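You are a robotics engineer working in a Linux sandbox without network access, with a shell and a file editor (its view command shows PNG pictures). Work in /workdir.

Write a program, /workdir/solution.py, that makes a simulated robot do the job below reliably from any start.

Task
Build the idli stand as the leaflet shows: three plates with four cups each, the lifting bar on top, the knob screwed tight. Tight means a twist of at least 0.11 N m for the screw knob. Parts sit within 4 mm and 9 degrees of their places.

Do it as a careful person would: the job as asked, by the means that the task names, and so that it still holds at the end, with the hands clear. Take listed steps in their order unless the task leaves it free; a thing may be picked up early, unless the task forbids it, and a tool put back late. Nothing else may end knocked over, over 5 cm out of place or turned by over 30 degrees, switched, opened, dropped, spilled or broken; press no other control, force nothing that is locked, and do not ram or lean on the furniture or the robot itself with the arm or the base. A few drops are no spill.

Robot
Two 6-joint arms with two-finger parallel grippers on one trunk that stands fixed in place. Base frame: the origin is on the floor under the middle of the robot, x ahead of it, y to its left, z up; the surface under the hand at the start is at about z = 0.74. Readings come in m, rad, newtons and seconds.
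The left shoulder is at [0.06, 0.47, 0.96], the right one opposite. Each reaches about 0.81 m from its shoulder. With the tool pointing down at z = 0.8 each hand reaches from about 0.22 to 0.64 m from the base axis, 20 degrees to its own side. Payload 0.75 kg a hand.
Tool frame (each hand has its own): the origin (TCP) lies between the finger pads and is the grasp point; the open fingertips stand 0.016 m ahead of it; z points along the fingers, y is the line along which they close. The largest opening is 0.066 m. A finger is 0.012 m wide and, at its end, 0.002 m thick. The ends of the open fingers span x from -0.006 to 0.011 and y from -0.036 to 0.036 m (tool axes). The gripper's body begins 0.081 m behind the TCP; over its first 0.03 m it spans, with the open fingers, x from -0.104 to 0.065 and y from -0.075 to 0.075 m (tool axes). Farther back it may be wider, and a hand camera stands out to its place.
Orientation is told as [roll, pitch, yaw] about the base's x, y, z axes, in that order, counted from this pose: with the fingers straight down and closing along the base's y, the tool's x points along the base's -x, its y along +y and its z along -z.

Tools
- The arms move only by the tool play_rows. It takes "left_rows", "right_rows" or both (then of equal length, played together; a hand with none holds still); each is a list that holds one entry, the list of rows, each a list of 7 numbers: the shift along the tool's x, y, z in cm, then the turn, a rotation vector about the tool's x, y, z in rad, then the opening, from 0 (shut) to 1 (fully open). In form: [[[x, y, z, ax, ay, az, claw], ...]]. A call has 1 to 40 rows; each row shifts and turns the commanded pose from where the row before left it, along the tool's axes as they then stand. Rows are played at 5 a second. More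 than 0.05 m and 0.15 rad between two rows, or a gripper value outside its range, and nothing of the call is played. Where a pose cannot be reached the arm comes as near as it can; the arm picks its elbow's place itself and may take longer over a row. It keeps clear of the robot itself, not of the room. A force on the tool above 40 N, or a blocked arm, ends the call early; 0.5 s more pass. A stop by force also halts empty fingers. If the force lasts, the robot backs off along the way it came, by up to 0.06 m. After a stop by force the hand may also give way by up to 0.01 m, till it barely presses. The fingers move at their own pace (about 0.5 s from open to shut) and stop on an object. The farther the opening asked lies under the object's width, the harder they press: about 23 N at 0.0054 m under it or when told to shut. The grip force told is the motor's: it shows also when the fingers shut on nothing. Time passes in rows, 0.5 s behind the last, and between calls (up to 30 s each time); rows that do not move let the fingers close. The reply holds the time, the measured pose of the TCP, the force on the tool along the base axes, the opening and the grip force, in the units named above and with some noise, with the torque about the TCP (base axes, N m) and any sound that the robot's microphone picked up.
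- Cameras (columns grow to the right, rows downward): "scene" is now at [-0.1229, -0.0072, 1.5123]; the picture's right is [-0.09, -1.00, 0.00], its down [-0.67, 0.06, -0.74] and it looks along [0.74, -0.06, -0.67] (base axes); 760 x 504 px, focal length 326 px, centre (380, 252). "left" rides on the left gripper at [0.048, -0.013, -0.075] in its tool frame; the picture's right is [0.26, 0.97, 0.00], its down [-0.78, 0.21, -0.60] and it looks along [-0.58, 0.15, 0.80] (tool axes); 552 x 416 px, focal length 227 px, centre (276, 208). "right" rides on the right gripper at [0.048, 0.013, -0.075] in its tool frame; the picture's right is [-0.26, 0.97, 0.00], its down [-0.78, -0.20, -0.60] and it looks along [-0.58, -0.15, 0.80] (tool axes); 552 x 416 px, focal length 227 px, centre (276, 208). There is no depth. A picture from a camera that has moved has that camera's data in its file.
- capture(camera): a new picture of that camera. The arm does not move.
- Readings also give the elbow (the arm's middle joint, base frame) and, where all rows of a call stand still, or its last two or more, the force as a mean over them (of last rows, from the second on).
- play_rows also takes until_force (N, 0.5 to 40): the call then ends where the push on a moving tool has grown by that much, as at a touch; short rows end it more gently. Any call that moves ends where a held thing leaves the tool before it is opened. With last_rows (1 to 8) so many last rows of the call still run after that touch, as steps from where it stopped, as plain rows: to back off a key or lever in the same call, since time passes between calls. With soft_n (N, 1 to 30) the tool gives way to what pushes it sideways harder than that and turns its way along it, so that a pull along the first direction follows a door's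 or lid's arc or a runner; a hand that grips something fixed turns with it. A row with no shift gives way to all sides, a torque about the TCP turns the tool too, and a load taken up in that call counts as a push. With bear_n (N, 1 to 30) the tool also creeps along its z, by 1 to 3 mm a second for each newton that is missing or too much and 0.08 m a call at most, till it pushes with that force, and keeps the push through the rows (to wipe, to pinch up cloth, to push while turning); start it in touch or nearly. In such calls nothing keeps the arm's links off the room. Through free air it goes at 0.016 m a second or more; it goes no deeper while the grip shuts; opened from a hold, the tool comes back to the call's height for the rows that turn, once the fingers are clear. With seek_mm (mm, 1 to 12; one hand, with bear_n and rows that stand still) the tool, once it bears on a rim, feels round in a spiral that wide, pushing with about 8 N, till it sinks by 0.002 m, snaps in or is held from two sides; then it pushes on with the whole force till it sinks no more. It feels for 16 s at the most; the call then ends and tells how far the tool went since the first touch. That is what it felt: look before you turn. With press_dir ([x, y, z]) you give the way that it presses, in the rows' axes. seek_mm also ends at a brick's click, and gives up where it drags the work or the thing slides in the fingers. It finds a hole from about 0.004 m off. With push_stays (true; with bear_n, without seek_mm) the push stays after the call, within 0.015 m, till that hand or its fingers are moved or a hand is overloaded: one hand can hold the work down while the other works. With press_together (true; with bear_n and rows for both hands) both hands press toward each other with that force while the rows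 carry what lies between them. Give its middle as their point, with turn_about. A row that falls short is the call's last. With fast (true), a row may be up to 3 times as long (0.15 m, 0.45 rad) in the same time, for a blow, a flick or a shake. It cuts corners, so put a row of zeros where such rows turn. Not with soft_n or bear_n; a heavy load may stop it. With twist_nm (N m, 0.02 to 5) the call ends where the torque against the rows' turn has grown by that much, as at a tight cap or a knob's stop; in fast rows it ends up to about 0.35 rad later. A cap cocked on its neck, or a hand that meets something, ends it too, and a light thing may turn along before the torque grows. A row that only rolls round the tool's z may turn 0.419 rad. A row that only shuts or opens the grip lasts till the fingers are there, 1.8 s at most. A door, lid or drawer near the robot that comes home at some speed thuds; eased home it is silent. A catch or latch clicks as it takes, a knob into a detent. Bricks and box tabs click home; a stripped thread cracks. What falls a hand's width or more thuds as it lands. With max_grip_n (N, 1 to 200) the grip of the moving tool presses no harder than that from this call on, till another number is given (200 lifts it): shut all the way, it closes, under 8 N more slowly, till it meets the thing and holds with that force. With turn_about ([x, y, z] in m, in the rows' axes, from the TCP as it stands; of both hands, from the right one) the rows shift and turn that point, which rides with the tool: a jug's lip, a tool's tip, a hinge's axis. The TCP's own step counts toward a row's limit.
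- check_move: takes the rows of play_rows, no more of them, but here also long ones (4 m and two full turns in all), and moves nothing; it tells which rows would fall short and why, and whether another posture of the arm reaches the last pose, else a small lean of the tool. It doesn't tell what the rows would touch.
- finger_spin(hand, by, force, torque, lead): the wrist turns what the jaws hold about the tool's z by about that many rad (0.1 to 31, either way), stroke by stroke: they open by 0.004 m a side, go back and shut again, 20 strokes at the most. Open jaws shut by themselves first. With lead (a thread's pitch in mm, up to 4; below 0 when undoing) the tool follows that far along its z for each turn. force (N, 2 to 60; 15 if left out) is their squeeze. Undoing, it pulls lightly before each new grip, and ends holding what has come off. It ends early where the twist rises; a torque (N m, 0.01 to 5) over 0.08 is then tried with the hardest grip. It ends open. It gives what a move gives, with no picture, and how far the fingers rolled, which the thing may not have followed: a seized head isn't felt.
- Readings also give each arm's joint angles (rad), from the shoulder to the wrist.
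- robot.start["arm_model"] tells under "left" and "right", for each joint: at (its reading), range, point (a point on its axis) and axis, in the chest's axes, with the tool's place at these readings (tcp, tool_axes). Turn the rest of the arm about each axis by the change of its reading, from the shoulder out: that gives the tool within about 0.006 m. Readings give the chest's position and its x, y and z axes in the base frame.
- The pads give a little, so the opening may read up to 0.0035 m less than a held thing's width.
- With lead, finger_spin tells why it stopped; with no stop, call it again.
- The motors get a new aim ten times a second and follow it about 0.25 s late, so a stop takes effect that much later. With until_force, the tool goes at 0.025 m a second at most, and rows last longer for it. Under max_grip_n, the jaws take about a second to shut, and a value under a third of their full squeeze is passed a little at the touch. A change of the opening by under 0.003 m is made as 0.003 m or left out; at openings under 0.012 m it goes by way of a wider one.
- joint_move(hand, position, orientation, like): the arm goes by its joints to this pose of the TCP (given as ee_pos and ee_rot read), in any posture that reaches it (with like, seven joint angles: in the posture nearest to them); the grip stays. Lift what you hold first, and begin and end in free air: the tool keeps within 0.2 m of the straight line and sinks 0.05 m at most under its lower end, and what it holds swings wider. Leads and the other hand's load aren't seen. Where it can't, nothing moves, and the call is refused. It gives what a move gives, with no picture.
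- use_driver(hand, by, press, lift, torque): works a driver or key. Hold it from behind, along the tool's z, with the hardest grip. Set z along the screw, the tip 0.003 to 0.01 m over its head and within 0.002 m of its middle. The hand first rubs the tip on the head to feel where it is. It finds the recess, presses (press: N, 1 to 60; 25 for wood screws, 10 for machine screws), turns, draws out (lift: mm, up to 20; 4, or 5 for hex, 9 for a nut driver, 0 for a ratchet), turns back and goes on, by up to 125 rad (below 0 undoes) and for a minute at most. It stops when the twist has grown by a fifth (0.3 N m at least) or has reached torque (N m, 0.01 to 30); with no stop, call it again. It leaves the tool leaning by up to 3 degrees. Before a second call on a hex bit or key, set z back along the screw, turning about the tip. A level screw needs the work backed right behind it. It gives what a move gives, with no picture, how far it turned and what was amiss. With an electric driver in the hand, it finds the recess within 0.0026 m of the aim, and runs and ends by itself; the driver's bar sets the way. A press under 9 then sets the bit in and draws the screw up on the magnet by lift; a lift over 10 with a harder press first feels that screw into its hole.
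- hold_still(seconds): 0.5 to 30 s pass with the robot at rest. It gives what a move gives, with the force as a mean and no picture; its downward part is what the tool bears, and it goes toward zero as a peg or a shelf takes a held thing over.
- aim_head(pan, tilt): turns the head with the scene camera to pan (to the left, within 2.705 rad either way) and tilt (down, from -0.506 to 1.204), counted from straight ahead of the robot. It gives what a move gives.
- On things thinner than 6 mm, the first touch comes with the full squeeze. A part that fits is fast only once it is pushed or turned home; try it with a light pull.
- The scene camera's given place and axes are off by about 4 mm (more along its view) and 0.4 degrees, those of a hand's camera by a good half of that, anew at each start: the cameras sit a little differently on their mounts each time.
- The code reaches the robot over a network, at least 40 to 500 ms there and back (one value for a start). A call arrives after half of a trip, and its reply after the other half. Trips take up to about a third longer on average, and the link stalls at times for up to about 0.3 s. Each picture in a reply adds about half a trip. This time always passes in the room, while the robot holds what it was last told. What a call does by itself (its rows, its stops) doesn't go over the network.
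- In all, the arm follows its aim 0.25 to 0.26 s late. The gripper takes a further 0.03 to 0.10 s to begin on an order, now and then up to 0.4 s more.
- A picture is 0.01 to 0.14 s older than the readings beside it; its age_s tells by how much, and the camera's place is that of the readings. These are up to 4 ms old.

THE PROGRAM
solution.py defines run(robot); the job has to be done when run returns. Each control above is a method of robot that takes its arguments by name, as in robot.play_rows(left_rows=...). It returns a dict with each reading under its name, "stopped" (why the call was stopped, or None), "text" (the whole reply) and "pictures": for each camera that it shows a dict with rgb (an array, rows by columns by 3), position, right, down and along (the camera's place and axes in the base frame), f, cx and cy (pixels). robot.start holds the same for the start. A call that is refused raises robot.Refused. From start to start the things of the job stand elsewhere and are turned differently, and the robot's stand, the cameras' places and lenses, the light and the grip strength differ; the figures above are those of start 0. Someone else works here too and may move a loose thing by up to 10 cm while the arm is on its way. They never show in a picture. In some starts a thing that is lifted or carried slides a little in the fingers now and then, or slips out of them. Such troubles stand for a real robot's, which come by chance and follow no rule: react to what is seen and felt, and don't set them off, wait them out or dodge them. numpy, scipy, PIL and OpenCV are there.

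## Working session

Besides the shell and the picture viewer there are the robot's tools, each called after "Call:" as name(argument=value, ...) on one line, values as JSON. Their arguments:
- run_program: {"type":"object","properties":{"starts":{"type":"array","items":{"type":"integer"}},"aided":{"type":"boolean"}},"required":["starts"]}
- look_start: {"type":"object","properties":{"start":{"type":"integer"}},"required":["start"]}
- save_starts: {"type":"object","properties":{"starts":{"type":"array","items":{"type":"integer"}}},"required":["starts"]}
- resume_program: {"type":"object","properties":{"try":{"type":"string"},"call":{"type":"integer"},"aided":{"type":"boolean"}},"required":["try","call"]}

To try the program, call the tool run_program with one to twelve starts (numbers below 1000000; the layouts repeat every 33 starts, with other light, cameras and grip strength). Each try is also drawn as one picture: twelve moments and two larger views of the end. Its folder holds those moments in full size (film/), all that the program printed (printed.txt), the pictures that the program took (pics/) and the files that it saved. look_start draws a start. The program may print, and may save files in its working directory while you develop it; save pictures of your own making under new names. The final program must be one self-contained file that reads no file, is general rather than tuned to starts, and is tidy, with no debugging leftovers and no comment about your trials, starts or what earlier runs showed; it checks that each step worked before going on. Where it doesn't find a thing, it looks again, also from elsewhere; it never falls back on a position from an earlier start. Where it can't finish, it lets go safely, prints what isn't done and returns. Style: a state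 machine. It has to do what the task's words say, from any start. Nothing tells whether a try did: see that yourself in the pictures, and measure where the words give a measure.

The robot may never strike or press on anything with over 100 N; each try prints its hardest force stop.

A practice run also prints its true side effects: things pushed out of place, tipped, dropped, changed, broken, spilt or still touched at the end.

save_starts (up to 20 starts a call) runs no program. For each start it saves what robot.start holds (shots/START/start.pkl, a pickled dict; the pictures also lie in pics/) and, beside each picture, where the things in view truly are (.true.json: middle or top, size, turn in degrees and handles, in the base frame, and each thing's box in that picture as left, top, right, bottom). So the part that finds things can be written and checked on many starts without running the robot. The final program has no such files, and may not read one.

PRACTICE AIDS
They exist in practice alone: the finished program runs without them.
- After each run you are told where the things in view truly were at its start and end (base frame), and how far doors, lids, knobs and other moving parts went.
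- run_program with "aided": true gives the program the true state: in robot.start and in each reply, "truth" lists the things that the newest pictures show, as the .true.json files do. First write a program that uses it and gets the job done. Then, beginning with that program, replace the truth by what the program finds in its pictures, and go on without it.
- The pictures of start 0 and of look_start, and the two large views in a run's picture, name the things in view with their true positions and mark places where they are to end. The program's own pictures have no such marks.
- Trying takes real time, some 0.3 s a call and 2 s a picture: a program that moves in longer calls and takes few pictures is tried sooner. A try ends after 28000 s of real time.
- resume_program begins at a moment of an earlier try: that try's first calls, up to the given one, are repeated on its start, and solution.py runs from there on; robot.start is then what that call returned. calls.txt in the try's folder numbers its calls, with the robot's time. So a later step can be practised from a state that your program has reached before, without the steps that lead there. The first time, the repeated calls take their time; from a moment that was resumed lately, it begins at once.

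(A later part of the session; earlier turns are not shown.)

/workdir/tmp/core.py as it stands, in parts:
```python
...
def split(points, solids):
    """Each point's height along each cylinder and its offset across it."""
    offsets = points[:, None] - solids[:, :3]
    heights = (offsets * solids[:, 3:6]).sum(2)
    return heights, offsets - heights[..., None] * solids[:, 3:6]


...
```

Call:
resume_program(try="028_start60", call=363, aided=true)

```text
start 60: the program ran to its end; ended at 944 s after 1 calls; force stops 0; side effects: none; picture: runs/030_start60/film.png
truly, at the start (base frame, m): idli stand middle [0.566, 0.001, 0.841], turned -88.0 degrees; idli plate middle [0.613, 0.374, 0.774], turned -90.0 degrees; idli cup middle [0.357, -0.176, 0.761], turned 110.0 degrees; idli cup middle [0.417, -0.23, 0.765], turned -90.0 degrees; idli cup middle [0.448, -0.405, 0.756], turned 113.0 degrees; idli cup middle [0.497, -0.148, 0.765], turned -90.0 degrees; idli plate middle [0.613, 0.202, 0.774], turned -79.0 degrees; idli cup middle [0.507, -0.291, 0.765], turned -143.0 degrees; idli cup middle [0.41, -0.311, 0.765], turned -165.0 degrees; idli cup middle [0.577, -0.148, 0.765], turned -90.0 degrees; idli cup middle [0.593, -0.241, 0.765], turned 54.0 degrees; idli plate middle [0.405, 0.444, 0.774], turned 98.0 degrees; idli cup middle [0.535, -0.405, 0.756], turned -62.0 degrees; idli cup middle [0.696, -0.12, 0.765], turned -107.0 degrees; idli cup middle [0.723, -0.216, 0.761], turned -90.0 degrees; idli cup middle [0.614, -0.35, 0.765], turned 167.0 degrees
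truly, at the end (base frame, m): idli stand middle [0.384, -0.018, 0.841], turned -37.0 degrees; idli plate middle [0.384, -0.017, 0.841], turned -127.0 degrees; idli cup middle [0.338, -0.025, 0.768], turned -56.0 degrees; idli cup middle [0.377, 0.031, 0.868], turned 105.0 degrees; idli plate middle [0.384, -0.018, 0.791], turned -126.0 degrees; idli cup middle [0.378, 0.031, 0.818], turned -104.0 degrees; idli cup middle [0.391, -0.065, 0.768], turned -52.0 degrees; idli cup middle [0.338, -0.024, 0.818], turned 87.0 degrees; idli plate middle [0.383, -0.018, 0.891], turned 53.0 degrees; idli cup middle [0.337, -0.024, 0.868], turned -9.0 degrees; idli cup middle [0.391, -0.065, 0.868], turned -49.0 degrees; idli cup middle [0.432, -0.01, 0.868], turned -139.0 degrees; lifting bar middle [0.383, -0.018, 0.922], turned -129.0 degrees; screw knob middle [0.887, -0.435, 0.755], turned 106.0 degrees; blue chopping board middle [0.537, -0.23, 0.744], turned -90.0 degrees; green chopping board middle [0.527, 0.288, 0.744], turned -90.0 degrees
{'left_ee_pos': [0.3798, -0.0125, 0.9584], 'left_ee_rot': [-0.042, -0.468, -0.092], 'left_ft_force': [0.7, -0.4, 1.3], 'left_mean force': [0.01, -0.47, 1.82], 'left_wrist_torque': [0.09, 0.06, 0.07], 'left_finger_gap': 0.0476, 'left_grip_force': 0.1, 'left_joint angles': [1.11, 0.616, 0.0, 1.068, -0.398, 1.19, 1.105], 'left_elbow': [0.1592, 0.2709, 1.1699], "left joints allow a turn about the tool's z of": [4.014, -1.92]}
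```

```bash
cd /workdir && ls runs/029_start60/pics runs/030_start60/pics | tr '\n' ' '; python - <<'E'
import cv2,numpy as np,glob
ims=[]
for r in ('029','030'):
    f=sorted(glob.glob(f'/workdir/runs/{r}_start60/pics/*_left.png'))[-1]
    im=cv2.imread(f)[::-1,::-1][150:416,150:420];im=np.uint8(255*(im/255.)**.6);im=cv2.resize(im,None,fx=2.8,fy=2.8,interpolation=cv2.INTER_CUBIC);ims.append(im)
cv2.imwrite('/workdir/tmp/a.png',np.hstack(ims))
E
```

```text
runs/029_start60/pics: 414_left.json 414_left.png  runs/030_start60/pics: 416_left.json 416_left.png 
```

View /workdir/tmp/a.png

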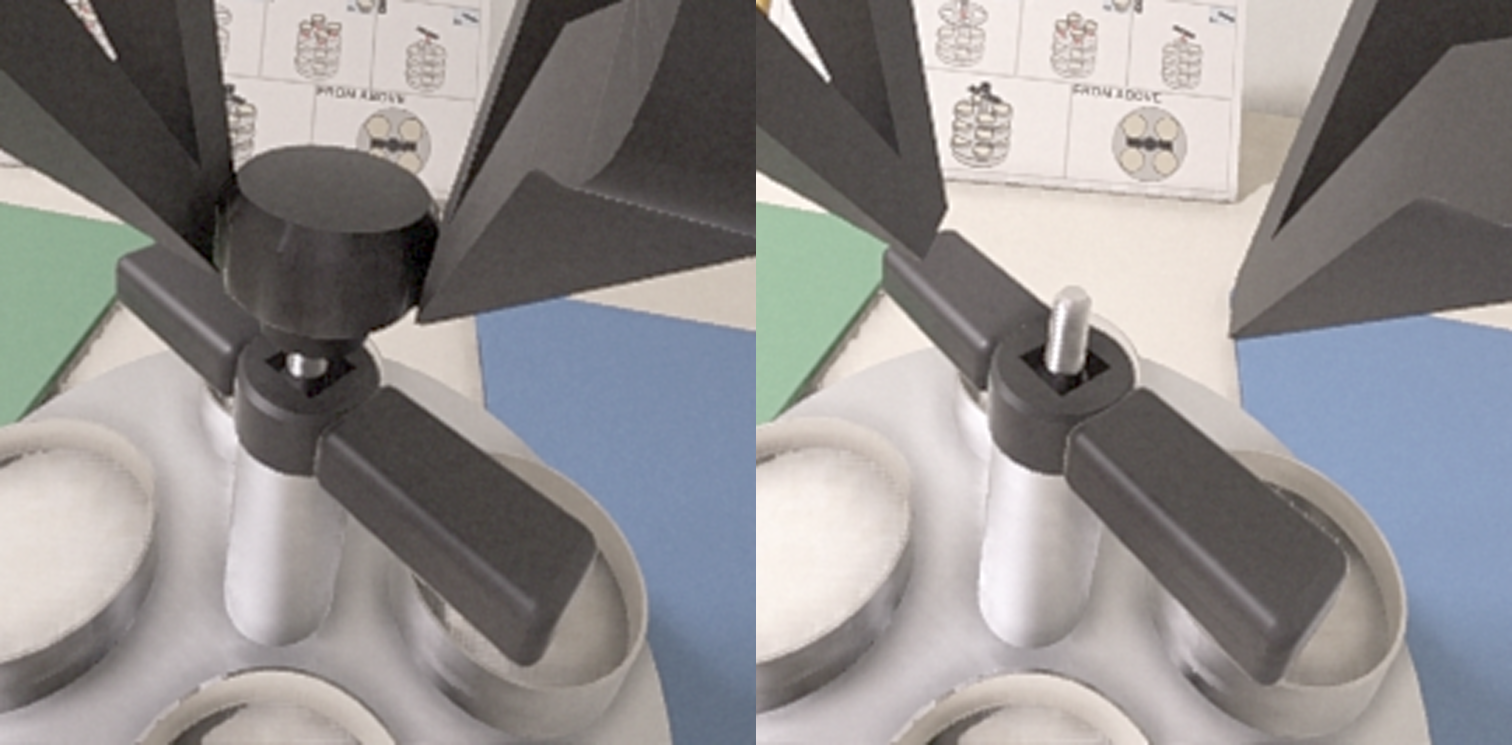

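```bash
cd /workdir && cat > solution.py <<'E'
import numpy as np
def run(robot):
    def g(o,**k):
        r=robot.play_rows(left_rows=[[[0.]*6+[o/.066]]*2],**k);print(o,k,r['left_ee_pos'],r['left_finger_gap'],r['left_grip_force'],r['left_ft_force'],[x for x in r['text'].split('\n') if 'sound' in x or 'hear' in x]);robot.capture(camera='left')
    g(0,max_grip_n=6);g(0,max_grip_n=2);g(.034);g(.038);g(.048)
E
```

```text
(no output)
```

Call:
resume_program(try="028_start60", call=362, aided=true)

```text
start 60: the program ran to its end; ended at 950 s after 10 calls; force stops 0; side effects: none; picture: runs/031_start60/film.png
truly, at the start (base frame, m): idli stand middle [0.566, 0.001, 0.841], turned -88.0 degrees; idli plate middle [0.613, 0.374, 0.774], turned -90.0 degrees; idli cup middle [0.357, -0.176, 0.761], turned 110.0 degrees; idli cup middle [0.417, -0.23, 0.765], turned -90.0 degrees; idli cup middle [0.448, -0.405, 0.756], turned 113.0 degrees; idli cup middle [0.497, -0.148, 0.765], turned -90.0 degrees; idli plate middle [0.613, 0.202, 0.774], turned -79.0 degrees; idli cup middle [0.507, -0.291, 0.765], turned -143.0 degrees; idli cup middle [0.41, -0.311, 0.765], turned -165.0 degrees; idli cup middle [0.577, -0.148, 0.765], turned -90.0 degrees; idli cup middle [0.593, -0.241, 0.765], turned 54.0 degrees; idli plate middle [0.405, 0.444, 0.774], turned 98.0 degrees; idli cup middle [0.535, -0.405, 0.756], turned -62.0 degrees; idli cup middle [0.696, -0.12, 0.765], turned -107.0 degrees; idli cup middle [0.723, -0.216, 0.761], turned -90.0 degrees; idli cup middle [0.614, -0.35, 0.765], turned 167.0 degrees
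truly, at the end (base frame, m): idli stand middle [0.384, -0.018, 0.841], turned -37.0 degrees; idli plate middle [0.384, -0.017, 0.841], turned -127.0 degrees; idli cup middle [0.338, -0.025, 0.768], turned -56.0 degrees; idli cup middle [0.378, 0.031, 0.868], turned 104.0 degrees; idli plate middle [0.384, -0.018, 0.791], turned -126.0 degrees; idli cup middle [0.378, 0.031, 0.818], turned -104.0 degrees; idli cup middle [0.391, -0.065, 0.768], turned -52.0 degrees; idli cup middle [0.338, -0.024, 0.818], turned 87.0 degrees; idli plate middle [0.384, -0.018, 0.891], turned 53.0 degrees; idli cup middle [0.338, -0.025, 0.868], turned -9.0 degrees; idli cup middle [0.391, -0.065, 0.868], turned -49.0 degrees; idli cup middle [0.432, -0.01, 0.868], turned -139.0 degrees; lifting bar middle [0.384, -0.018, 0.922], turned -126.0 degrees; screw knob middle [0.384, -0.018, 0.947], turned -22.0 degrees; blue chopping board middle [0.537, -0.23, 0.744], turned -90.0 degrees; green chopping board middle [0.527, 0.288, 0.744], turned -90.0 degrees
0 {'max_grip_n': 6} [0.3796, -0.0126, 0.959] 0.0308 7.6 [-1.5, 0.0, 1.5] []
0 {'max_grip_n': 2} [0.3796, -0.0125, 0.9583] 0.0308 3.2 [-1.9, 0.2, 1.4] []
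0.034 {} [0.38, -0.0121, 0.9578] 0.035 0.0 [0.5, -0.2, 1.6] []
0.038 {} [0.3799, -0.0118, 0.9573] 0.0378 0.1 [-0.7, -0.2, 1.7] []
0.048 {} [0.3812, -0.0114, 0.9573] 0.0479 0.1 [1.2, -0.3, 1.8] []
```

```bash
cd /workdir && cat > solution.py <<'E'
import numpy as np
def run(robot):
    def g(o,**k):
        r=robot.play_rows(left_rows=[[[0.]*6+[o/.066]]*2],**k);print(o,k,r['left_ee_pos'],r['left_finger_gap'],r['left_grip_force'],r['left_ft_force'],[k for k in r if not k.startswith(('left','right','chest'))]);robot.capture(camera='left')
    g(.036);g(.048)
E
```

```text
(no output)
```

Call:
resume_program(try="028_start60", call=362, aided=true)

```text
start 60: the program ran to its end; ended at 946 s after 4 calls; force stops 0; side effects: none; picture: runs/032_start60/film.png
truly, at the start (base frame, m): idli stand middle [0.566, 0.001, 0.841], turned -88.0 degrees; idli plate middle [0.613, 0.374, 0.774], turned -90.0 degrees; idli cup middle [0.357, -0.176, 0.761], turned 110.0 degrees; idli cup middle [0.417, -0.23, 0.765], turned -90.0 degrees; idli cup middle [0.448, -0.405, 0.756], turned 113.0 degrees; idli cup middle [0.497, -0.148, 0.765], turned -90.0 degrees; idli plate middle [0.613, 0.202, 0.774], turned -79.0 degrees; idli cup middle [0.507, -0.291, 0.765], turned -143.0 degrees; idli cup middle [0.41, -0.311, 0.765], turned -165.0 degrees; idli cup middle [0.577, -0.148, 0.765], turned -90.0 degrees; idli cup middle [0.593, -0.241, 0.765], turned 54.0 degrees; idli plate middle [0.405, 0.444, 0.774], turned 98.0 degrees; idli cup middle [0.535, -0.405, 0.756], turned -62.0 degrees; idli cup middle [0.696, -0.12, 0.765], turned -107.0 degrees; idli cup middle [0.723, -0.216, 0.761], turned -90.0 degrees; idli cup middle [0.614, -0.35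, 0.765], turned 167.0 degrees
truly, at the end (base frame, m): idli stand middle [0.384, -0.018, 0.841], turned -37.0 degrees; idli plate middle [0.384, -0.017, 0.841], turned -127.0 degrees; idli cup middle [0.338, -0.025, 0.768], turned -56.0 degrees; idli cup middle [0.377, 0.031, 0.868], turned 105.0 degrees; idli plate middle [0.384, -0.018, 0.791], turned -126.0 degrees; idli cup middle [0.378, 0.031, 0.818], turned -104.0 degrees; idli cup middle [0.391, -0.065, 0.768], turned -52.0 degrees; idli cup middle [0.338, -0.024, 0.818], turned 87.0 degrees; idli plate middle [0.383, -0.018, 0.891], turned 53.0 degrees; idli cup middle [0.337, -0.024, 0.868], turned -9.0 degrees; idli cup middle [0.39, -0.065, 0.868], turned -50.0 degrees; idli cup middle [0.432, -0.01, 0.868], turned -139.0 degrees; lifting bar middle [0.383, -0.018, 0.922], turned -130.0 degrees; screw knob middle [0.472, 0.084, 0.756], turned -84.0 degrees; blue chopping board middle [0.537, -0.23, 0.744], turned -90.0 degrees; green chopping board middle [0.527, 0.288, 0.744], turned -90.0 degrees
0.036 {} [0.3798, -0.0124, 0.9583] 0.0353 0.2 [0.6, -1.3, 1.9] ['stopped', 'text', 'clock', 'head pan, tilt', 'truth', 'pictures']
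0.048 {} [0.3801, -0.0121, 0.9578] 0.0476 0.2 [1.0, -0.1, 1.0] ['stopped', 'text', 'clock', 'head pan, tilt', 'truth', 'pictures']
```

```bash
cd /workdir && python - <<'E'
import cv2,numpy as np,glob
ims=[]
for f in sorted(glob.glob('/workdir/runs/029_start60/pics/*_left.png'))+sorted(glob.glob('/workdir/runs/031_start60/pics/*_left.png'))+sorted(glob.glob('/workdir/runs/032_start60/pics/*_left.png')):
    im=cv2.imread(f)[::-1,::-1][190:330,205:325];im=np.uint8(255*(im/255.)**.6);im=cv2.resize(im,None,fx=3.3,fy=3.3,interpolation=cv2.INTER_CUBIC);cv2.putText(im,f[14:17]+f[-13:-9],(5,20),0,.7,(0,255,255),2);ims.append(im)
cv2.imwrite('/workdir/tmp/a.png',np.vstack([np.hstack(ims[:4]),np.hstack(ims[4:8])]))
E
```

```text
(no output)
```

View /workdir/tmp/a.png

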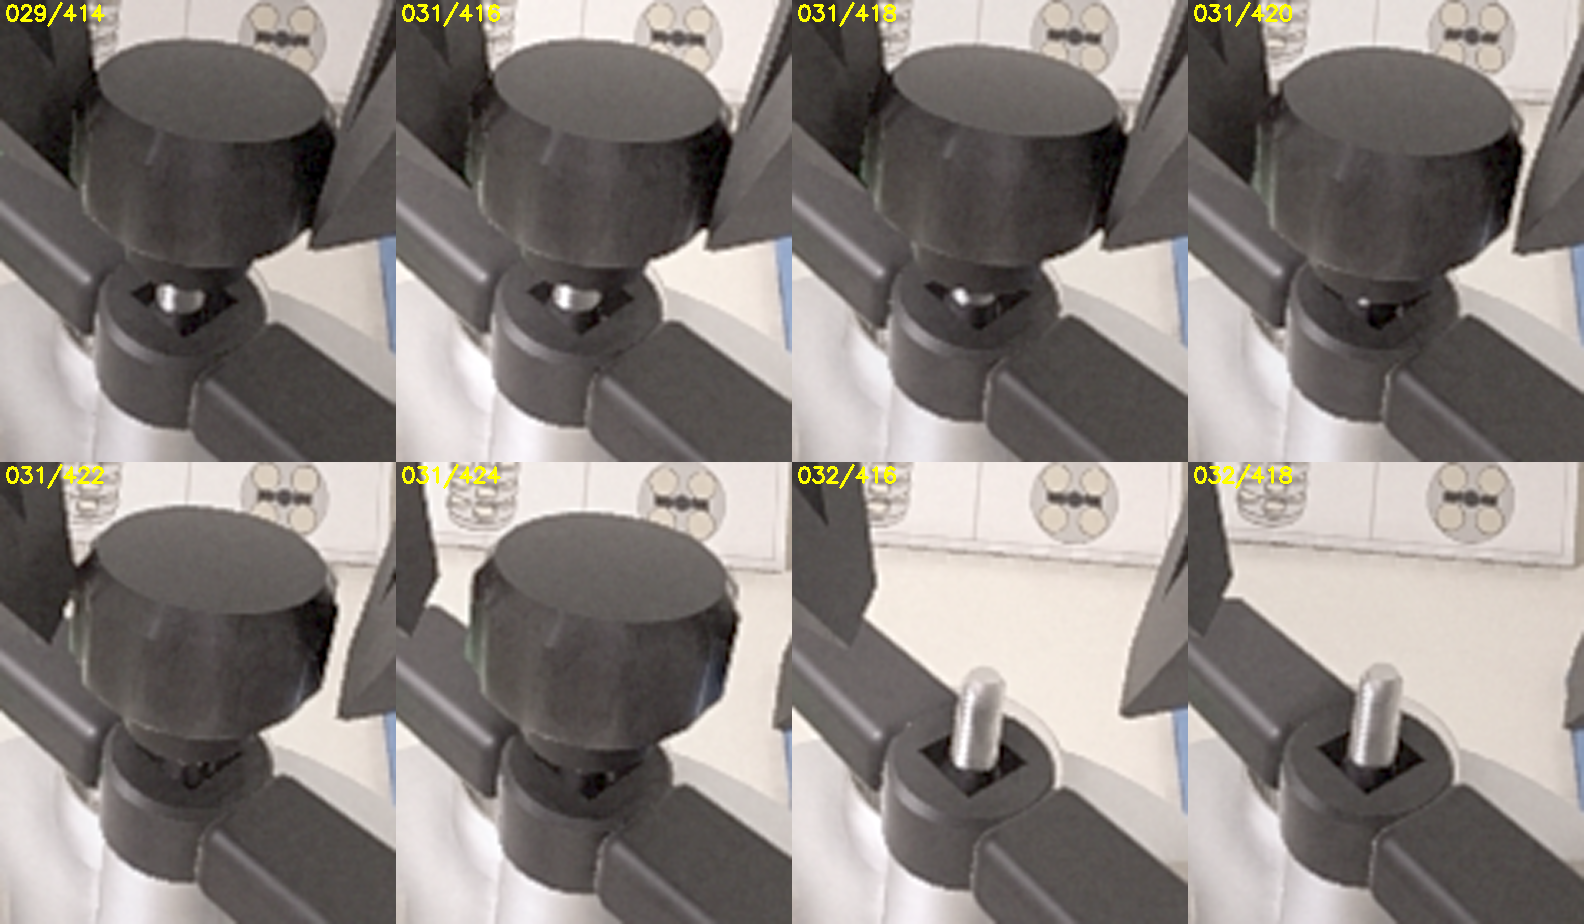

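```bash
cd /workdir && wc -l src/* && ls dev tmp | head -80
```

```text
   192 src/a_base.py
   163 src/b_shapes.py
   216 src/c_vision.py
   178 src/d_estimate.py
   231 src/e_room.py
   333 src/f_arm.py
   255 src/g_plan.py
   579 src/h_job.py
  2147 total
dev:
__pycache__
build.py
ed.py
ex.py
fit0.py
harness.py
kin.py
lib.py
mont.py
moves.py
plot.py
rec.py
show.py
stub.py
trouble.sh
zoom.py

tmp:
__pycache__
a.png
allbar.py
att.py
att2.py
b.png
bar.py
bar2.py
begun.py
bench.py
body.py
bug.py
c.png
cal.py
close.pkl
close.py
close2.py
close3.py
cmp.py
core.py
cupdata.py
cupfit.py
cupq.py
cups.py
dark.py
det.py
dims.py
disc.py
drill.py
drill2.py
e.py
e1.py
e2.py
e3.py
e4.py
e5.py
err.pkl
fing.py
fs.py
fsp.py
g1.py
g2.py
h1.py
joint.py
kd.py
kh.py
kin0.py
kn.py
kn2.py
l.png
m0.png
m1.png
meas.py
nis.py
p1.py
p2.py
pit.py
pl.py
poses12.pkl
poses23.pkl
probe.py
```

```bash
cd /workdir && cat src/h_job.py
```

```text
# ---------------------------------------------------------------- the job

TABLE_AREA = {STAND: ((0.25, -0.2), (0.7, 0.15)), PLATE: ((0.22, -0.05), (0.78, 0.58)), BAR: ((0.22, -0.05), (0.72, 0.55)),
              KNOB: ((0.22, -0.05), (0.72, 0.55)), CUP: ((0.2, -0.58), (0.82, 0.06))}
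OVERVIEWS = {'left': ((-0.03, 0, 0, 5), (0.1, -0.08, -35, 20), (0.1, 0.12, 40, 20), (-0.06, 0.05, 60, 5), (-0.14, -0.08, 20, 0)),
             'right': ((0, 0, 0, 10), (-0.11, -0.1, -40, 0), (-0.1, 0.08, 30, 5), (0.17, 0.1, -10, 25), (0.14, -0.12, 35, 20))}
SIDEWAYS = ((30, 35), (-30, 35), (0, 45), (30, 50), (-30, 50), (0, 20))
MOST_STEPS, MOST_TROUBLES = 700, 25
STROKE, TIGHT = 2.6, 0.11


def from_side(swing):
    """Ways (turn and lean of the tool, degrees) to look at a thing from about this side."""
    return [(swing, 10 + abs(swing) / 5), (swing, 35), (swing + 30, 20), (swing - 30, 20),
            (swing / 2 + 25, 35), (swing / 2 - 25, 35), (swing / 2 + 25, 50), (swing / 2 - 25, 50)]


class Job:
    """The state machine.  Each state is a method that returns the next state, or None at the end."""

    def __init__(self, robot):
        self.robot, self.room = robot, Room()
        self.left, self.right = Arm(robot, 'left', self.room), Arm(robot, 'right', self.room)
        self.seats, self.stand = leaflet(self.room), self.room.stand
        self.arm, self.plan, self.head, self.lookouts = self.left, None, None, None
        self.view, self.gone = None, set()
        self.steps = self.troubles = self.tours = self.slides = self.strokes = 0
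        self.sized_up, self.tight, self.drags = False, False, [0.035]

    def run(self):
        state = self.begin
        while state:
            self.steps += 1
            if self.steps > MOST_STEPS or self.troubles > MOST_TROUBLES:
                state = self.finish
            try:
                state = state()
            except (Trouble, self.robot.Refused) as trouble:
                print(f'{state.__name__}: {trouble}')
                self.troubles += 1
                state = None if state == self.finish else self.recover

    # ------------------------------------------------------------ looking

    def use(self, arm):
        """Makes room for this arm by parking the other."""
        if arm is not self.arm:
            self.arm.park()
        self.arm = arm
        return arm

    def scene(self):
        """Takes a picture with the head's camera."""
        picture = self.robot.capture(camera='scene')['pictures']['scene']
        self.head = self.head or Camera(self.room.estimate, picture_pose(picture), spread(5, 5, 7, 0.45, 0.45, 0.45))
        return View(picture, self.head)

    def look(self):
        """Takes a picture with the working arm and checks all parts in it; tells which were seen."""
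        self.view, seen, self.gone = self.arm.picture(), set(), set()
        handled = self.plan.part if self.plan else self.seats[-1].part
        distances = {part: np.linalg.norm(part.middle() - self.view.pose.p) for part in self.room.parts if part.known}
        for part in sorted(distances, key=lambda part: distances[part] / part.shape.radius):
            found = self.room.check(self.view, part, part is handled or not part.proven) if distances[part] < 0.4 else None
            if found:
                seen.add(part)
            elif found is False and part is not self.arm.held and distances[part] < 0.28:
                self.gone.add(part)
        built = set(self.room.built())
        if self.gone & built and not seen & built:
            self.stand.proven = False
        for part in sorted(self.gone - built, key=distances.get):
            part.known = False
            self.room.discover(self.view, part.shape, part.pose().p - 0.13, part.pose().p + 0.13, part.shape.tilts)
        return seen

    def look_at(self, arm, point, distance, ways=from_side(0)):
        """Looks at a point from the first free one of the ways (turn and lean, degrees); None if none is free."""
        for swing, lean in ways:
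            R = tool_axes(bearing(point - arm.chain.shoulder) + swing * DEG, lean * DEG)
            pose = arm.viewpoint(point, R, distance)
            q = arm.posture(pose, 0.04)
            if q is not None and arm.room_at(q, self.room.solids(), arm.gap) > 0.025 and self.use(arm).reach(pose):
                return self.look()
        return None

    def nearer_arm(self, point):
        return self.left if point[1] > self.stand.pose().p[1] else self.right

    def discover_around(self, point):
        """Looks in the last picture for any missing part near a point; a faint outline counts as a hint."""
        for shape in TABLE_AREA:
            self.room.discover(self.view, shape, np.maximum(point[:2] - 0.18, (0.2, -0.6)),
                               np.minimum(point[:2] + 0.18, (0.85, 0.6)), shape.tilts, FAINT)

    def overviews(self):
        for arm, mat in zip((self.left, self.right), self.room.mats):
            for dx, dy, swing, lean in OVERVIEWS[arm.side]:
                yield arm, np.r_[mat.mean(0) + [dx, dy], MAT], ((swing, lean), (swing / 2, lean + 12), (0, 0))

    # ------------------------------------------------------------ states: finding things

    def begin(self):
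        """Takes both hands out of the scene camera's way."""
        self.robot.play_rows(left_rows=[[[1, 0, -3, 0, 0, 0, 1]] * 3])
        for arm in (self.left, self.right):
            arm.jump(arm.chain.solve(arm.home))
        self.robot.aim_head(pan=0., tilt=0.85)
        return self.survey

    def survey(self):
        """Finds the mats and the parts, and calibrates both arms on them."""
        scene = self.scene()
        if not self.room.find_mats(scene):
            raise Trouble('the mats are not to be seen')
        for shape, (low, high) in TABLE_AREA.items():
            self.room.discover(scene, shape, low, high, (0,))
        for arm, point, ways in self.overviews():
            if self.look_at(arm, point, 0.27, ways) is not None:
                for shape, (low, high) in TABLE_AREA.items():
                    self.room.discover(self.view, shape, np.maximum(point[:2] - 0.22, low), np.minimum(point[:2] + 0.22, high), shape.tilts[:2])
        scene.pose = self.head.pose()
        self.room.find_mats(scene)
        return self.choose

    def examine(self):
        """Looks at a doubtful part from several sides till it is proven.  One that is missed twice is not there."""
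        part = self.doubtful()[0]
        point, misses = part.middle(), 0
        arms = (self.right, self.left) * 2 if self.room.over_stand(point) else (self.nearer_arm(point),) * 4
        for arm, swing in zip(arms, (0, 55, -55, 15)):
            seen = self.look_at(arm, point, 0.2, from_side(swing))
            if seen is not None and part not in seen:
                misses += 1
                if part.known and not self.room.over_stand(point):
                    part.known = False
                    self.room.discover(self.view, part.shape, point - 0.04, point + 0.04, part.shape.tilts, 1)
                    part.known = True
            if part.proven or not part.known or misses > 1 + part.joined:
                break
        if part.joined and part.credit > 0:
            part.proven = True
        elif part.joined:
            next(seat for seat in self.seats if seat.part is part).vacate()
        part.known = part.known and part.proven
        return self.choose

    def size_up(self):
        """Looks at the knob from three sides to tell how it lies, for from any one it is much like a ball."""
        knob, views = self.room.knob, []
        point = knob.middle()
        for swing in (0, 65, -65):
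            if self.look_at(self.nearer_arm(point), point, 0.18, [(swing, 45), *from_side(swing)[1:]]) is not None:
                views.append(self.view)
        self.sized_up = knob.known and np.linalg.norm(knob.middle() - point) < 0.015
        if self.sized_up and views:
            self.room.weigh_attitudes(knob, views)
        return self.choose

    def search(self):
        """Looks from one more place for the missing parts."""
        self.lookouts = self.lookouts or self.tour()
        if not next(self.lookouts, False):
            self.lookouts, self.tours = None, self.tours + 1
        return self.choose

    def find_stand(self):
        """Looks for the stand, which may have been moved, first from afar and then from near by."""
        self.arm.park()
        self.room.find_stand(self.scene())
        for arm in (self.right, self.left):
            if self.look_at(arm, self.stand.middle() - 0.03 * UP, 0.28) is not None and self.room.find_stand(self.view):
                self.look()
                for part in self.room.built():
                    part.proven = True
                return self.choose
        self.stand.known = self.stand.joined
        raise Trouble('the stand is not to be seen')

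    def tour(self):
        """Looks for the missing parts, one picture at a time: where they were last, from above, then all over."""
        for part in [part for part in self.room.parts if not part.known and part.last_place is not None]:
            point, seats = self.room.surface(part.last_place), [seat for seat in self.due() if seat.shape is part.shape]
            for arm, swing in product((self.right, self.left), (0, 45)) if self.room.over_stand(point, 0.12) else ():
                if not part.known and self.look_at(arm, self.room.deck(), 0.22, ((swing, 30), (-swing, 35), (swing, 45))) is not None:
                    self.room.discover_on_stand(self.view, part.shape, [seat.pose() for seat in seats])
                    self.discover_around(point)
                yield True
            for swing in (0, 55, -55):
                if not part.known and self.look_at(self.nearer_arm(point), point, 0.25, from_side(swing)) is not None:
                    self.discover_around(point)
                yield True
        self.arm.park()
        scene = self.scene()
        for shape in TABLE_AREA:
            self.room.discover(scene, shape, (0.2, -0.58), (0.82, 0.58), shape.tilts)
        yield True
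        side = -1 if self.room.missing(CUP) else 1
        for y, dx in product((0.25, 0.42, 0.08, -0.08, -0.25, -0.42), (0.03, 0.18, 0.33)):
            point = np.array([self.room.front + dx, side * y, MAT]) + 0.05 * toward(2.4 * self.tours) * (self.tours > 0)
            if self.look_at(self.nearer_arm(point), point, 0.27, from_side((0, 45, -45)[self.tours % 3])) is not None:
                self.discover_around(point)
            yield True

    # ------------------------------------------------------------ states: planning

    def due(self):
        """The empty seats of the first step that is not done."""
        empty = [seat for seat in self.seats if not seat.part]
        return [seat for seat in empty if seat.step == empty[0].step]

    def doubtful(self):
        return [part for part in self.room.parts if part.known and not part.proven]

    def choose(self):
        """Decides on the next step."""
        if len(self.room.mats) < 2:
            return self.survey
        if self.stand.known and not self.stand.proven:
            return self.find_stand
        if self.doubtful():
            return self.examine
        for seat in self.due():
            for part in self.room.loose(seat.shape):
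                if seat.suits(part):
                    seat.fill(part)
        due, parts = self.due(), self.room.parts
        lacking = not self.stand.known or bool(due) and not self.room.loose(due[0].shape)
        if not all(part.known for part in parts) and self.tours < 1 + 2 * lacking:
            return self.search
        self.lookouts, self.tours = None, 0 if all(part.known for part in parts) else self.tours
        if lacking:
            return self.finish
        if not due:
            return self.inspect if self.tight else self.tighten
        if due[0].shape is KNOB and not self.sized_up and not self.room.over_stand(self.room.knob.middle()):
            return self.size_up
        self.plan, self.sized_up = None, False
        if self.slides < 6 and not self.stand_is_handy():
            self.plan = self.plan_slide()
        self.plan = self.plan or self.plan_part(max(due, key=lambda seat: np.linalg.norm(seat.pose().p - self.right.chain.shoulder)))
        return self.fetch

    def stand_is_handy(self):
        """Tells whether the right hand can work all over the stand; one that is begun is moved only at need."""
        pose, begun = self.stand.pose(), self.stand.joined
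        away = (pose.p - self.right.chain.shoulder)[:2]
        square = abs(wrap(pose.yaw - bearing(away), np.pi / 2)) < 14 * DEG
        spare = 0 if begun else 0.003 if self.slides else 0.007
        return np.linalg.norm(away) > 0.44 and can_screw(self.right, pose.p, spare) and (square or begun)

    def plan_slide(self):
        """Plans to draw the stand to a work spot, as long as enough of its post is bare."""
        plates = sum(part.shape is PLATE for part in self.room.built())
        for spot in work_spots(self.room, self.right)[:50:5] if plates < 3 else ():
            plans = [plan for plan in (slide_plan(arm, self.stand, spot, plates) for arm in (self.right, self.left)) if plan]
            if plans:
                return max(plans, key=lambda plan: plan.worth)
        return None

    def plan_part(self, seat):
        """Plans to bring a part to the seat, or else to lay it, or what is in its way, in a better place."""
        arms, grip = (self.right, self.left) if seat.shape is CUP else (self.left, self.right), GRIPS[seat.shape]
        parts = sorted(self.room.loose(seat.shape), key=lambda part: np.linalg.norm(part.pose().p - self.stand.pose().p))
        parts = [part for part in parts if self.room.over_stand(part.middle())] or parts
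        goals, plans = [seat.carrier().pose() @ goal for goal in seat.goals()], []
        for opening in (grip.wide, grip.close):
            for part in parts:
                plans += filter(None, [best_plan(arms[0], part, grip_for(part).holds, opening, goals, seat.rise, seat)])
                if plans and max(plan.worth for plan in plans) > 2.5:
                    break
            if plans:
                return max(plans, key=lambda plan: plan.worth)
        in_the_way = [other for shape in (KNOB, BAR, CUP, PLATE) for other in self.room.loose(shape)
                      if other not in parts and clearance(parts[0].middle()[None], other.solids())[0] < 0.07]
        for least, part in product((1 * MM, -3.5 * MM), parts + in_the_way):
            plan = aside_plan(arms, part, least)
            if plan:
                return plan
        parts[0].proven = False
        raise Trouble(f'no way to bring a {seat.shape.name} to its place')

    # ------------------------------------------------------------ states: handling

    def fetch(self):
        """Goes to the part, looks at it again and closes the fingers on it."""
        plan, grip = self.plan, self.plan.grip
        arm, part = self.use(plan.arm), plan.part
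        arm.opening, before, within = plan.opening, part.pose(), part.pose().inverse() @ plan.tool
        arm.travel(backed(plan.tool))
        if not any(seen.rides_on(part) for seen in self.look()):
            part.proven = False
            raise Trouble(f'the {part.shape.name} is not where it was')
        if np.linalg.norm(part.pose().p - before.p) > 0.008 or part.pose().axis @ before.axis < np.cos(9 * DEG):
            raise Trouble(f'the {part.shape.name} has shifted')
        tool = part.pose() @ within
        arm.move([tool + (backed(tool).p - tool.p) * 0.4, tool], 0.008)
        arm.settle(tool, 2 * MM)
        arm.grip(0, max_grip_n=grip.force)
        if abs(arm.gap - grip.width) > 0.005:
            part.proven = False
            raise Trouble(f'the fingers have closed to {arm.gap / MM:.0f} mm on the {part.shape.name}')
        if part is self.stand:
            return self.slide
        pose = tool @ plan.hold.inverse()
        arm.take(part, pose + -arm.pose().inner(pose.outer(grip.point))[1] * arm.pose().R[:, 1])
        arm.move([arm.pose() + lift_of(part.shape) * UP])
        return self.carry

    def slide(self):
        """Draws the stand over the table to its work spot."""
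        arm, plan = self.arm, self.plan
        self.slides += 1
        tool, within = plan.goals[0] + 0.003 * UP, arm.pose().inverse() @ self.stand.pose()
        arm.move([tool], 0.008, free=False)
        arm.move([tool + (tool.p - arm.pose().p) * [0.7, 0.7, 0]], 0.004, pressing=True)
        pose = min(twins(STAND, arm.pose() @ plan.hold.inverse()), key=lambda twin: np.linalg.norm(twin - arm.pose() @ within))
        self.stand.reset(Pose([*pose.p[:2], TABLE], rz(pose.yaw)), spread(4, 4, 0.1, 0.03, 0.03, 4))
        arm.grip(GRIPS[STAND].narrow)
        arm.move([backed(arm.pose())])
        self.stand.proven = any(seen.rides_on(self.stand) for seen in self.look())
        for arm in (self.right, self.left):
            for swing in (35, -35):
                self.look_at(arm, self.stand.middle() + 0.02 * UP, 0.18, ((swing, 45), (swing, 35)))
        return self.choose

    def look_at_held(self):
        """Measures how the part lies in the fingers, and all else in the picture; tells which parts were seen."""
        arm, plan = self.arm, self.plan
        for amount in (1, 4):
            arm.held.loosen(arm.play_in_fingers(amount))
            seen = self.look() if arm.holds() else ()
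            if arm.holds() and plan.seat is self.seats[-1] and self.knob_is_askew():
                plan.tries = max(plan.tries, 1)
                break
            if arm.held in seen or arm.holds() and plan.tries > 1:
                return seen
        raise Trouble(f'the {arm.held.shape.name} is not held as it was')

    def knob_is_askew(self):
        """Tells whether the knob lies so far from its planned hold that its bore may be anywhere."""
        slip, grip = self.plan.hold @ self.arm.held.local, self.plan.grip
        return self.arm.gap > grip.width + 0.5 * MM or slip.tilt > 15 * DEG or np.linalg.norm(slip.outer(grip.point) - grip.point) > 0.008

    def carry(self):
        """Brings the held part over its goal."""
        arm, plan, seat = self.arm, self.plan, self.plan.seat
        self.look_at_held()
        goals = [seat.carrier().pose() @ goal for goal in seat.goals()] if seat else plan.goals
        rise = seat.rise if seat else lift_of(plan.part.shape)
        options = rated(arm, plan.part, [arm.tool_for(goal) for goal in goals], plan.release, rise, -2 * MM)
        best = [k for _, _, k in sorted(options, key=lambda item: swing(arm.wrist.q, item[1]) - item[0])[:3]]
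        chosen = best[arm.travel(*[arm.tool_for(goals[k] + rise * UP) for k in best])]
        plan.goal = seat.goals()[chosen] if seat else goals[chosen]
        seen = self.look_at_held()
        if not seat:
            return self.set_down
        if not any(part in seen for part in self.room.built()):
            before = self.stand.pose()
            if not self.room.find_stand(self.scene().without_arms()) or np.linalg.norm(self.stand.pose().p - before.p) > 0.006:
                self.stand.proven = False
                raise Trouble('the stand is not where it was')
        return self.lower if seat.shape is CUP else self.thread

    def goal(self, height=0., twist=0):
        """The tool's pose that holds the part at a height over its goal, twisted by some degrees."""
        frame = self.plan.seat.carrier().pose() if self.plan.seat else Pose()
        return self.arm.tool_for(frame @ self.plan.goal @ Pose(R=rz(twist * DEG)) + height * UP)

    def height(self):
        """How high the held part is over its goal."""
        return self.arm.pose().p[2] - self.goal().p[2]

    def thread(self):
        """Feels the part's bore over the post's tip."""
        arm, seat = self.arm, self.plan.seat
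        tip, width = TIP - seat.local.p[2], 1.3 * MM if seat.shape is KNOB else 3 * MM
        for shift in [np.zeros(3)] * 2 + [width * toward(k * 2.4) * (1 + k / 8) for k in range(8)]:
            arm.move([self.goal(tip + 0.006) + shift], 0.005)
            arm.settle(self.goal(tip + 0.005) + shift, 0.8 * MM)
            arm.move([self.goal(max(tip - 0.012, -0.002)) + shift], 0.004, free=False)
            if self.height() < tip - 0.005:
                return self.let_go if seat.shape is KNOB else self.pass_shoulder
            arm.move([self.goal(tip + 0.012)], 0.006, free=False)
            self.look_at_held()
        raise Trouble('the bore does not find the post')

    def pass_shoulder(self):
        """Twists a square bore to and fro till it slips over the post's shoulder."""
        shoulder = SHOULDER - self.plan.seat.local.p[2]
        for twist in (0, 6, -6, -12, 12, 18, -18):
            self.arm.move([self.goal(shoulder - 0.012, twist)], 0.004, pressing=True)
            if self.height() < max(shoulder - 0.007, 0.003):
                return self.square_up if self.plan.seat is self.seats[0] else self.lower
        raise Trouble('the bore does not pass the shoulder of the post')

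    def square_up(self):
        """Twists the first plate through the play of its bore both ways, which sets the post square to it."""
        self.arm.move([self.goal(0.015)], 0.007, free=False)
        twists = [self.goal(0.015, twist) for twist in (9.5, -9.5, 0)]
        if self.arm.trace(twists):
            self.arm.move(twists, 0.004, free=False)
        return self.lower

    def lower(self):
        """Lowers the part onto its seat."""
        arm, seat = self.arm, self.plan.seat
        if seat.shape is CUP:
            arm.move([self.goal(0.023)], 0.008)
            arm.settle(self.goal(0.022), 1.6 * MM)
        arm.move([self.goal(-0.001)], 0.007, free=False)
        for depth in (0.005, 0.01):
            if self.height() > 0.003:
                arm.move([self.goal(-depth)], 0.004, pressing=True)
        if self.height() > 0.008:
            raise Trouble(f'the {seat.shape.name} sticks {self.height() / MM:.0f} mm over its seat')
        return self.let_go

    def set_down(self):
        """Lowers the part onto the table, to take it anew."""
        self.arm.move([self.goal(0.001)], 0.007, free=False)
        return self.let_go

    def let_go(self):
        """Opens the fingers and draws them off the part."""
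        self.arm.grip(self.plan.release)
        self.arm.drop()
        self.arm.move([backed(self.arm.pose())], 0.008)
        if self.plan.seat:
            return self.verify
        self.plan.part.proven = False
        self.look()
        return self.choose

    def verify(self):
        """Checks that the part sits right; one that does not is loose again."""
        seat, part = self.plan.seat, self.plan.part
        self.stand.loosen(spread(0.5, 0.5, 0, 0, 0, 0.5) if seat.shape is CUP else spread(2, 2, 0, 0, 0, 2))
        part.reset(seat.carrier().pose() @ self.plan.goal, SNUG + spread(0, 0, 3 * (seat.shape is KNOB), 0, 0, 0), seat.carrier())
        seen = part in self.look() or part in (self.look_at(self.arm, part.middle(), 0.17, SIDEWAYS) or ())
        if not (seen and seat.suits(part)):
            part.reset(part.pose(), LOOSE)
            part.known = seen
            raise Trouble(f'the {part.shape.name} does not sit right')
        if seat is self.seats[0]:
            pose = part.pose()
            self.stand.local = Pose(self.stand.local.p, rz(pose.yaw - self.plan.goal.yaw))
            part.local = self.stand.pose().inverse() @ pose
        seat.fill(part)
        for other in self.seats:
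            if seat.under and other.under is seat.under and other.part in self.gone:
                other.part.proven = False
        return self.choose

    # ------------------------------------------------------------ states: screwing

    def over_knob(self, heading=None):
        """The upright pose of the tool on the post's axis that has the knob between the pads."""
        heading = bearing(-self.arm.pose().R[:, 0]) if heading is None else heading
        return Pose(self.stand.pose().p + (self.room.knob.local.p[2] + 0.028) * UP, tool_axes(heading, 0))

    def look_at_knob(self):
        self.stand.loosen(spread(1.5, 1.5, 0, 0, 0, 4))
        self.room.knob.loosen(spread(0, 0, 0.7, 0, 0, 0))
        self.room.bar.loosen(spread(0, 0, 0, 0, 0, 2))
        if not {self.room.knob, self.room.bar} & self.look():
            self.stand.proven = False
            raise Trouble('the knob is not to be seen on the post')

    def tighten(self):
        """Brings the right hand upright round the knob, and measures where the axis of its roll is."""
        arm = self.use(self.right)
        arm.opening, heading = 0.05, bearing(self.stand.pose().p - arm.chain.shoulder)
        self.plan = None
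        arm.travel(self.over_knob(heading) + (0.025 * UP - 0.04 * toward(heading)))
        self.look_at_knob()
        arm.move([self.over_knob(heading) + 0.003 * UP], 0.006)
        arm.settle(self.over_knob(heading), 1.5 * MM)
        for angle in (0, 1.6, -2.8):
            arm.roll(angle, 0.4)
            self.look_at_knob()
        return self.stroke

    def stroke(self):
        """Turns the knob by most of a turn, with a light grip and a light push, or till it resists."""
        arm, self.strokes = self.arm, self.strokes + 1
        if self.strokes > 25:
            return self.finish
        arm.roll(-STROKE - arm.wrist.q[5], 0.4)
        self.look_at_knob()
        arm.settle(self.over_knob(), 1 * MM)
        arm.grip(0, max_grip_n=12)
        if abs(arm.gap - GRIPS[KNOB].width) > 0.005:
            self.seats[-1].vacate()
            raise Trouble('the knob is not between the fingers')
        arm.move([arm.pose() + -0.003 * UP], 0.004, free=False)
        if arm.roll(2 * STROKE - 0.2, 0.13, twist_nm=0.12):
            return self.pull_tight
        self.drags.append(arm.torque[2])
        arm.grip(0.046)
        return self.stroke

    def pull_tight(self):
        """Turns on in small steps with the full grip, till the twist is well over what is asked."""
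        arm, twists = self.arm, []
        arm.grip(0, max_grip_n=40)
        while len(twists) < 25 and not self.tight:
            arm.roll(0.01, 0.1)
            twists.append(arm.torque[2] - np.median(self.drags))
            self.tight = np.median([0, *twists[-3:]]) > 1.6 * TIGHT
        self.tight = self.tight or np.median(twists[-9:]) > 1.25 * TIGHT
        arm.grip(0.056)
        away = 0.025 * UP + 0.015 * unit((arm.chain.shoulder - arm.pose().p) * [1, 1, 0])
        arm.roll(-arm.wrist.q[5], 0.4)
        arm.move([arm.pose() + away], 0.006, free=False)
        return self.choose

    def inspect(self):
        """Looks at the finished stand; a knob that has jammed short of the bar is not tight."""
        self.stand.loosen(spread(3, 3, 0, 0, 0, 8))
        self.room.knob.loosen(spread(0, 0, 2, 0, 0, 0))
        self.look_at(self.right, self.room.knob.middle(), 0.17, SIDEWAYS)
        self.tight = self.room.knob.local.p[2] < 0.1915
        return self.finish if self.tight else self.tighten

    # ------------------------------------------------------------ states: endings

    def recover(self):
        """Gets the arm clear after a step has failed.  A part still held gets one more try, or is put aside."""
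        arm, plan, part = self.arm, self.plan, self.arm.held
        self.lookouts = None
        if plan:
            plan.part.failed_grips.append(plan.tool)
        if not arm.holds():
            if part:
                arm.drop()
                part.known, self.tours = False, 0
            arm.grip(max(arm.opening, 0.056))
            arm.withdraw()
            self.plan = None
            return self.choose
        plan.tries += 1
        if plan.tries > 3:
            return self.lay_down
        if plan.seat and plan.goal and self.height() < plan.seat.rise:
            arm.move([arm.pose() + (plan.seat.rise - self.height()) * UP], 0.007, free=False)
        elif not arm.in_step:
            arm.withdraw()
        plan.goal = None
        if plan.tries > 1 or not self.stand.proven:
            picked = plan.tool @ part.local
            spots = free_spots(self.room, part, arm.chain.shoulder, 0.42)[:12:3] or [self.room.surface(picked.p)]
            plan.seat, plan.goals = None, laid(part, spots, np.eye(3) if plan.seat else picked.R)
        return self.carry

    def lay_down(self):
        """Lowers the held part onto whatever is under it."""
        self.plan.seat = None
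        self.arm.sink()
        return self.let_go

    def finish(self):
        """Lets go, takes the hands away and tells what is not done."""
        undone = sorted({(seat.step, seat.shape.name) for seat in self.seats if not seat.part})
        undone = [f'step {step} ({name})' for step, name in undone] + ['screwing the knob tight'] * (not self.tight)
        print('Not done: ' + ', '.join(undone) if undone else 'The stand is built and the knob is tight.')
        if self.arm.holds():
            self.arm.sink()
        if self.arm.opening == 0:
            self.arm.held = None
            self.arm.grip(0.06)
            self.arm.withdraw()
        self.arm.park()
        return None


def run(robot):
    Job(robot).run()
```

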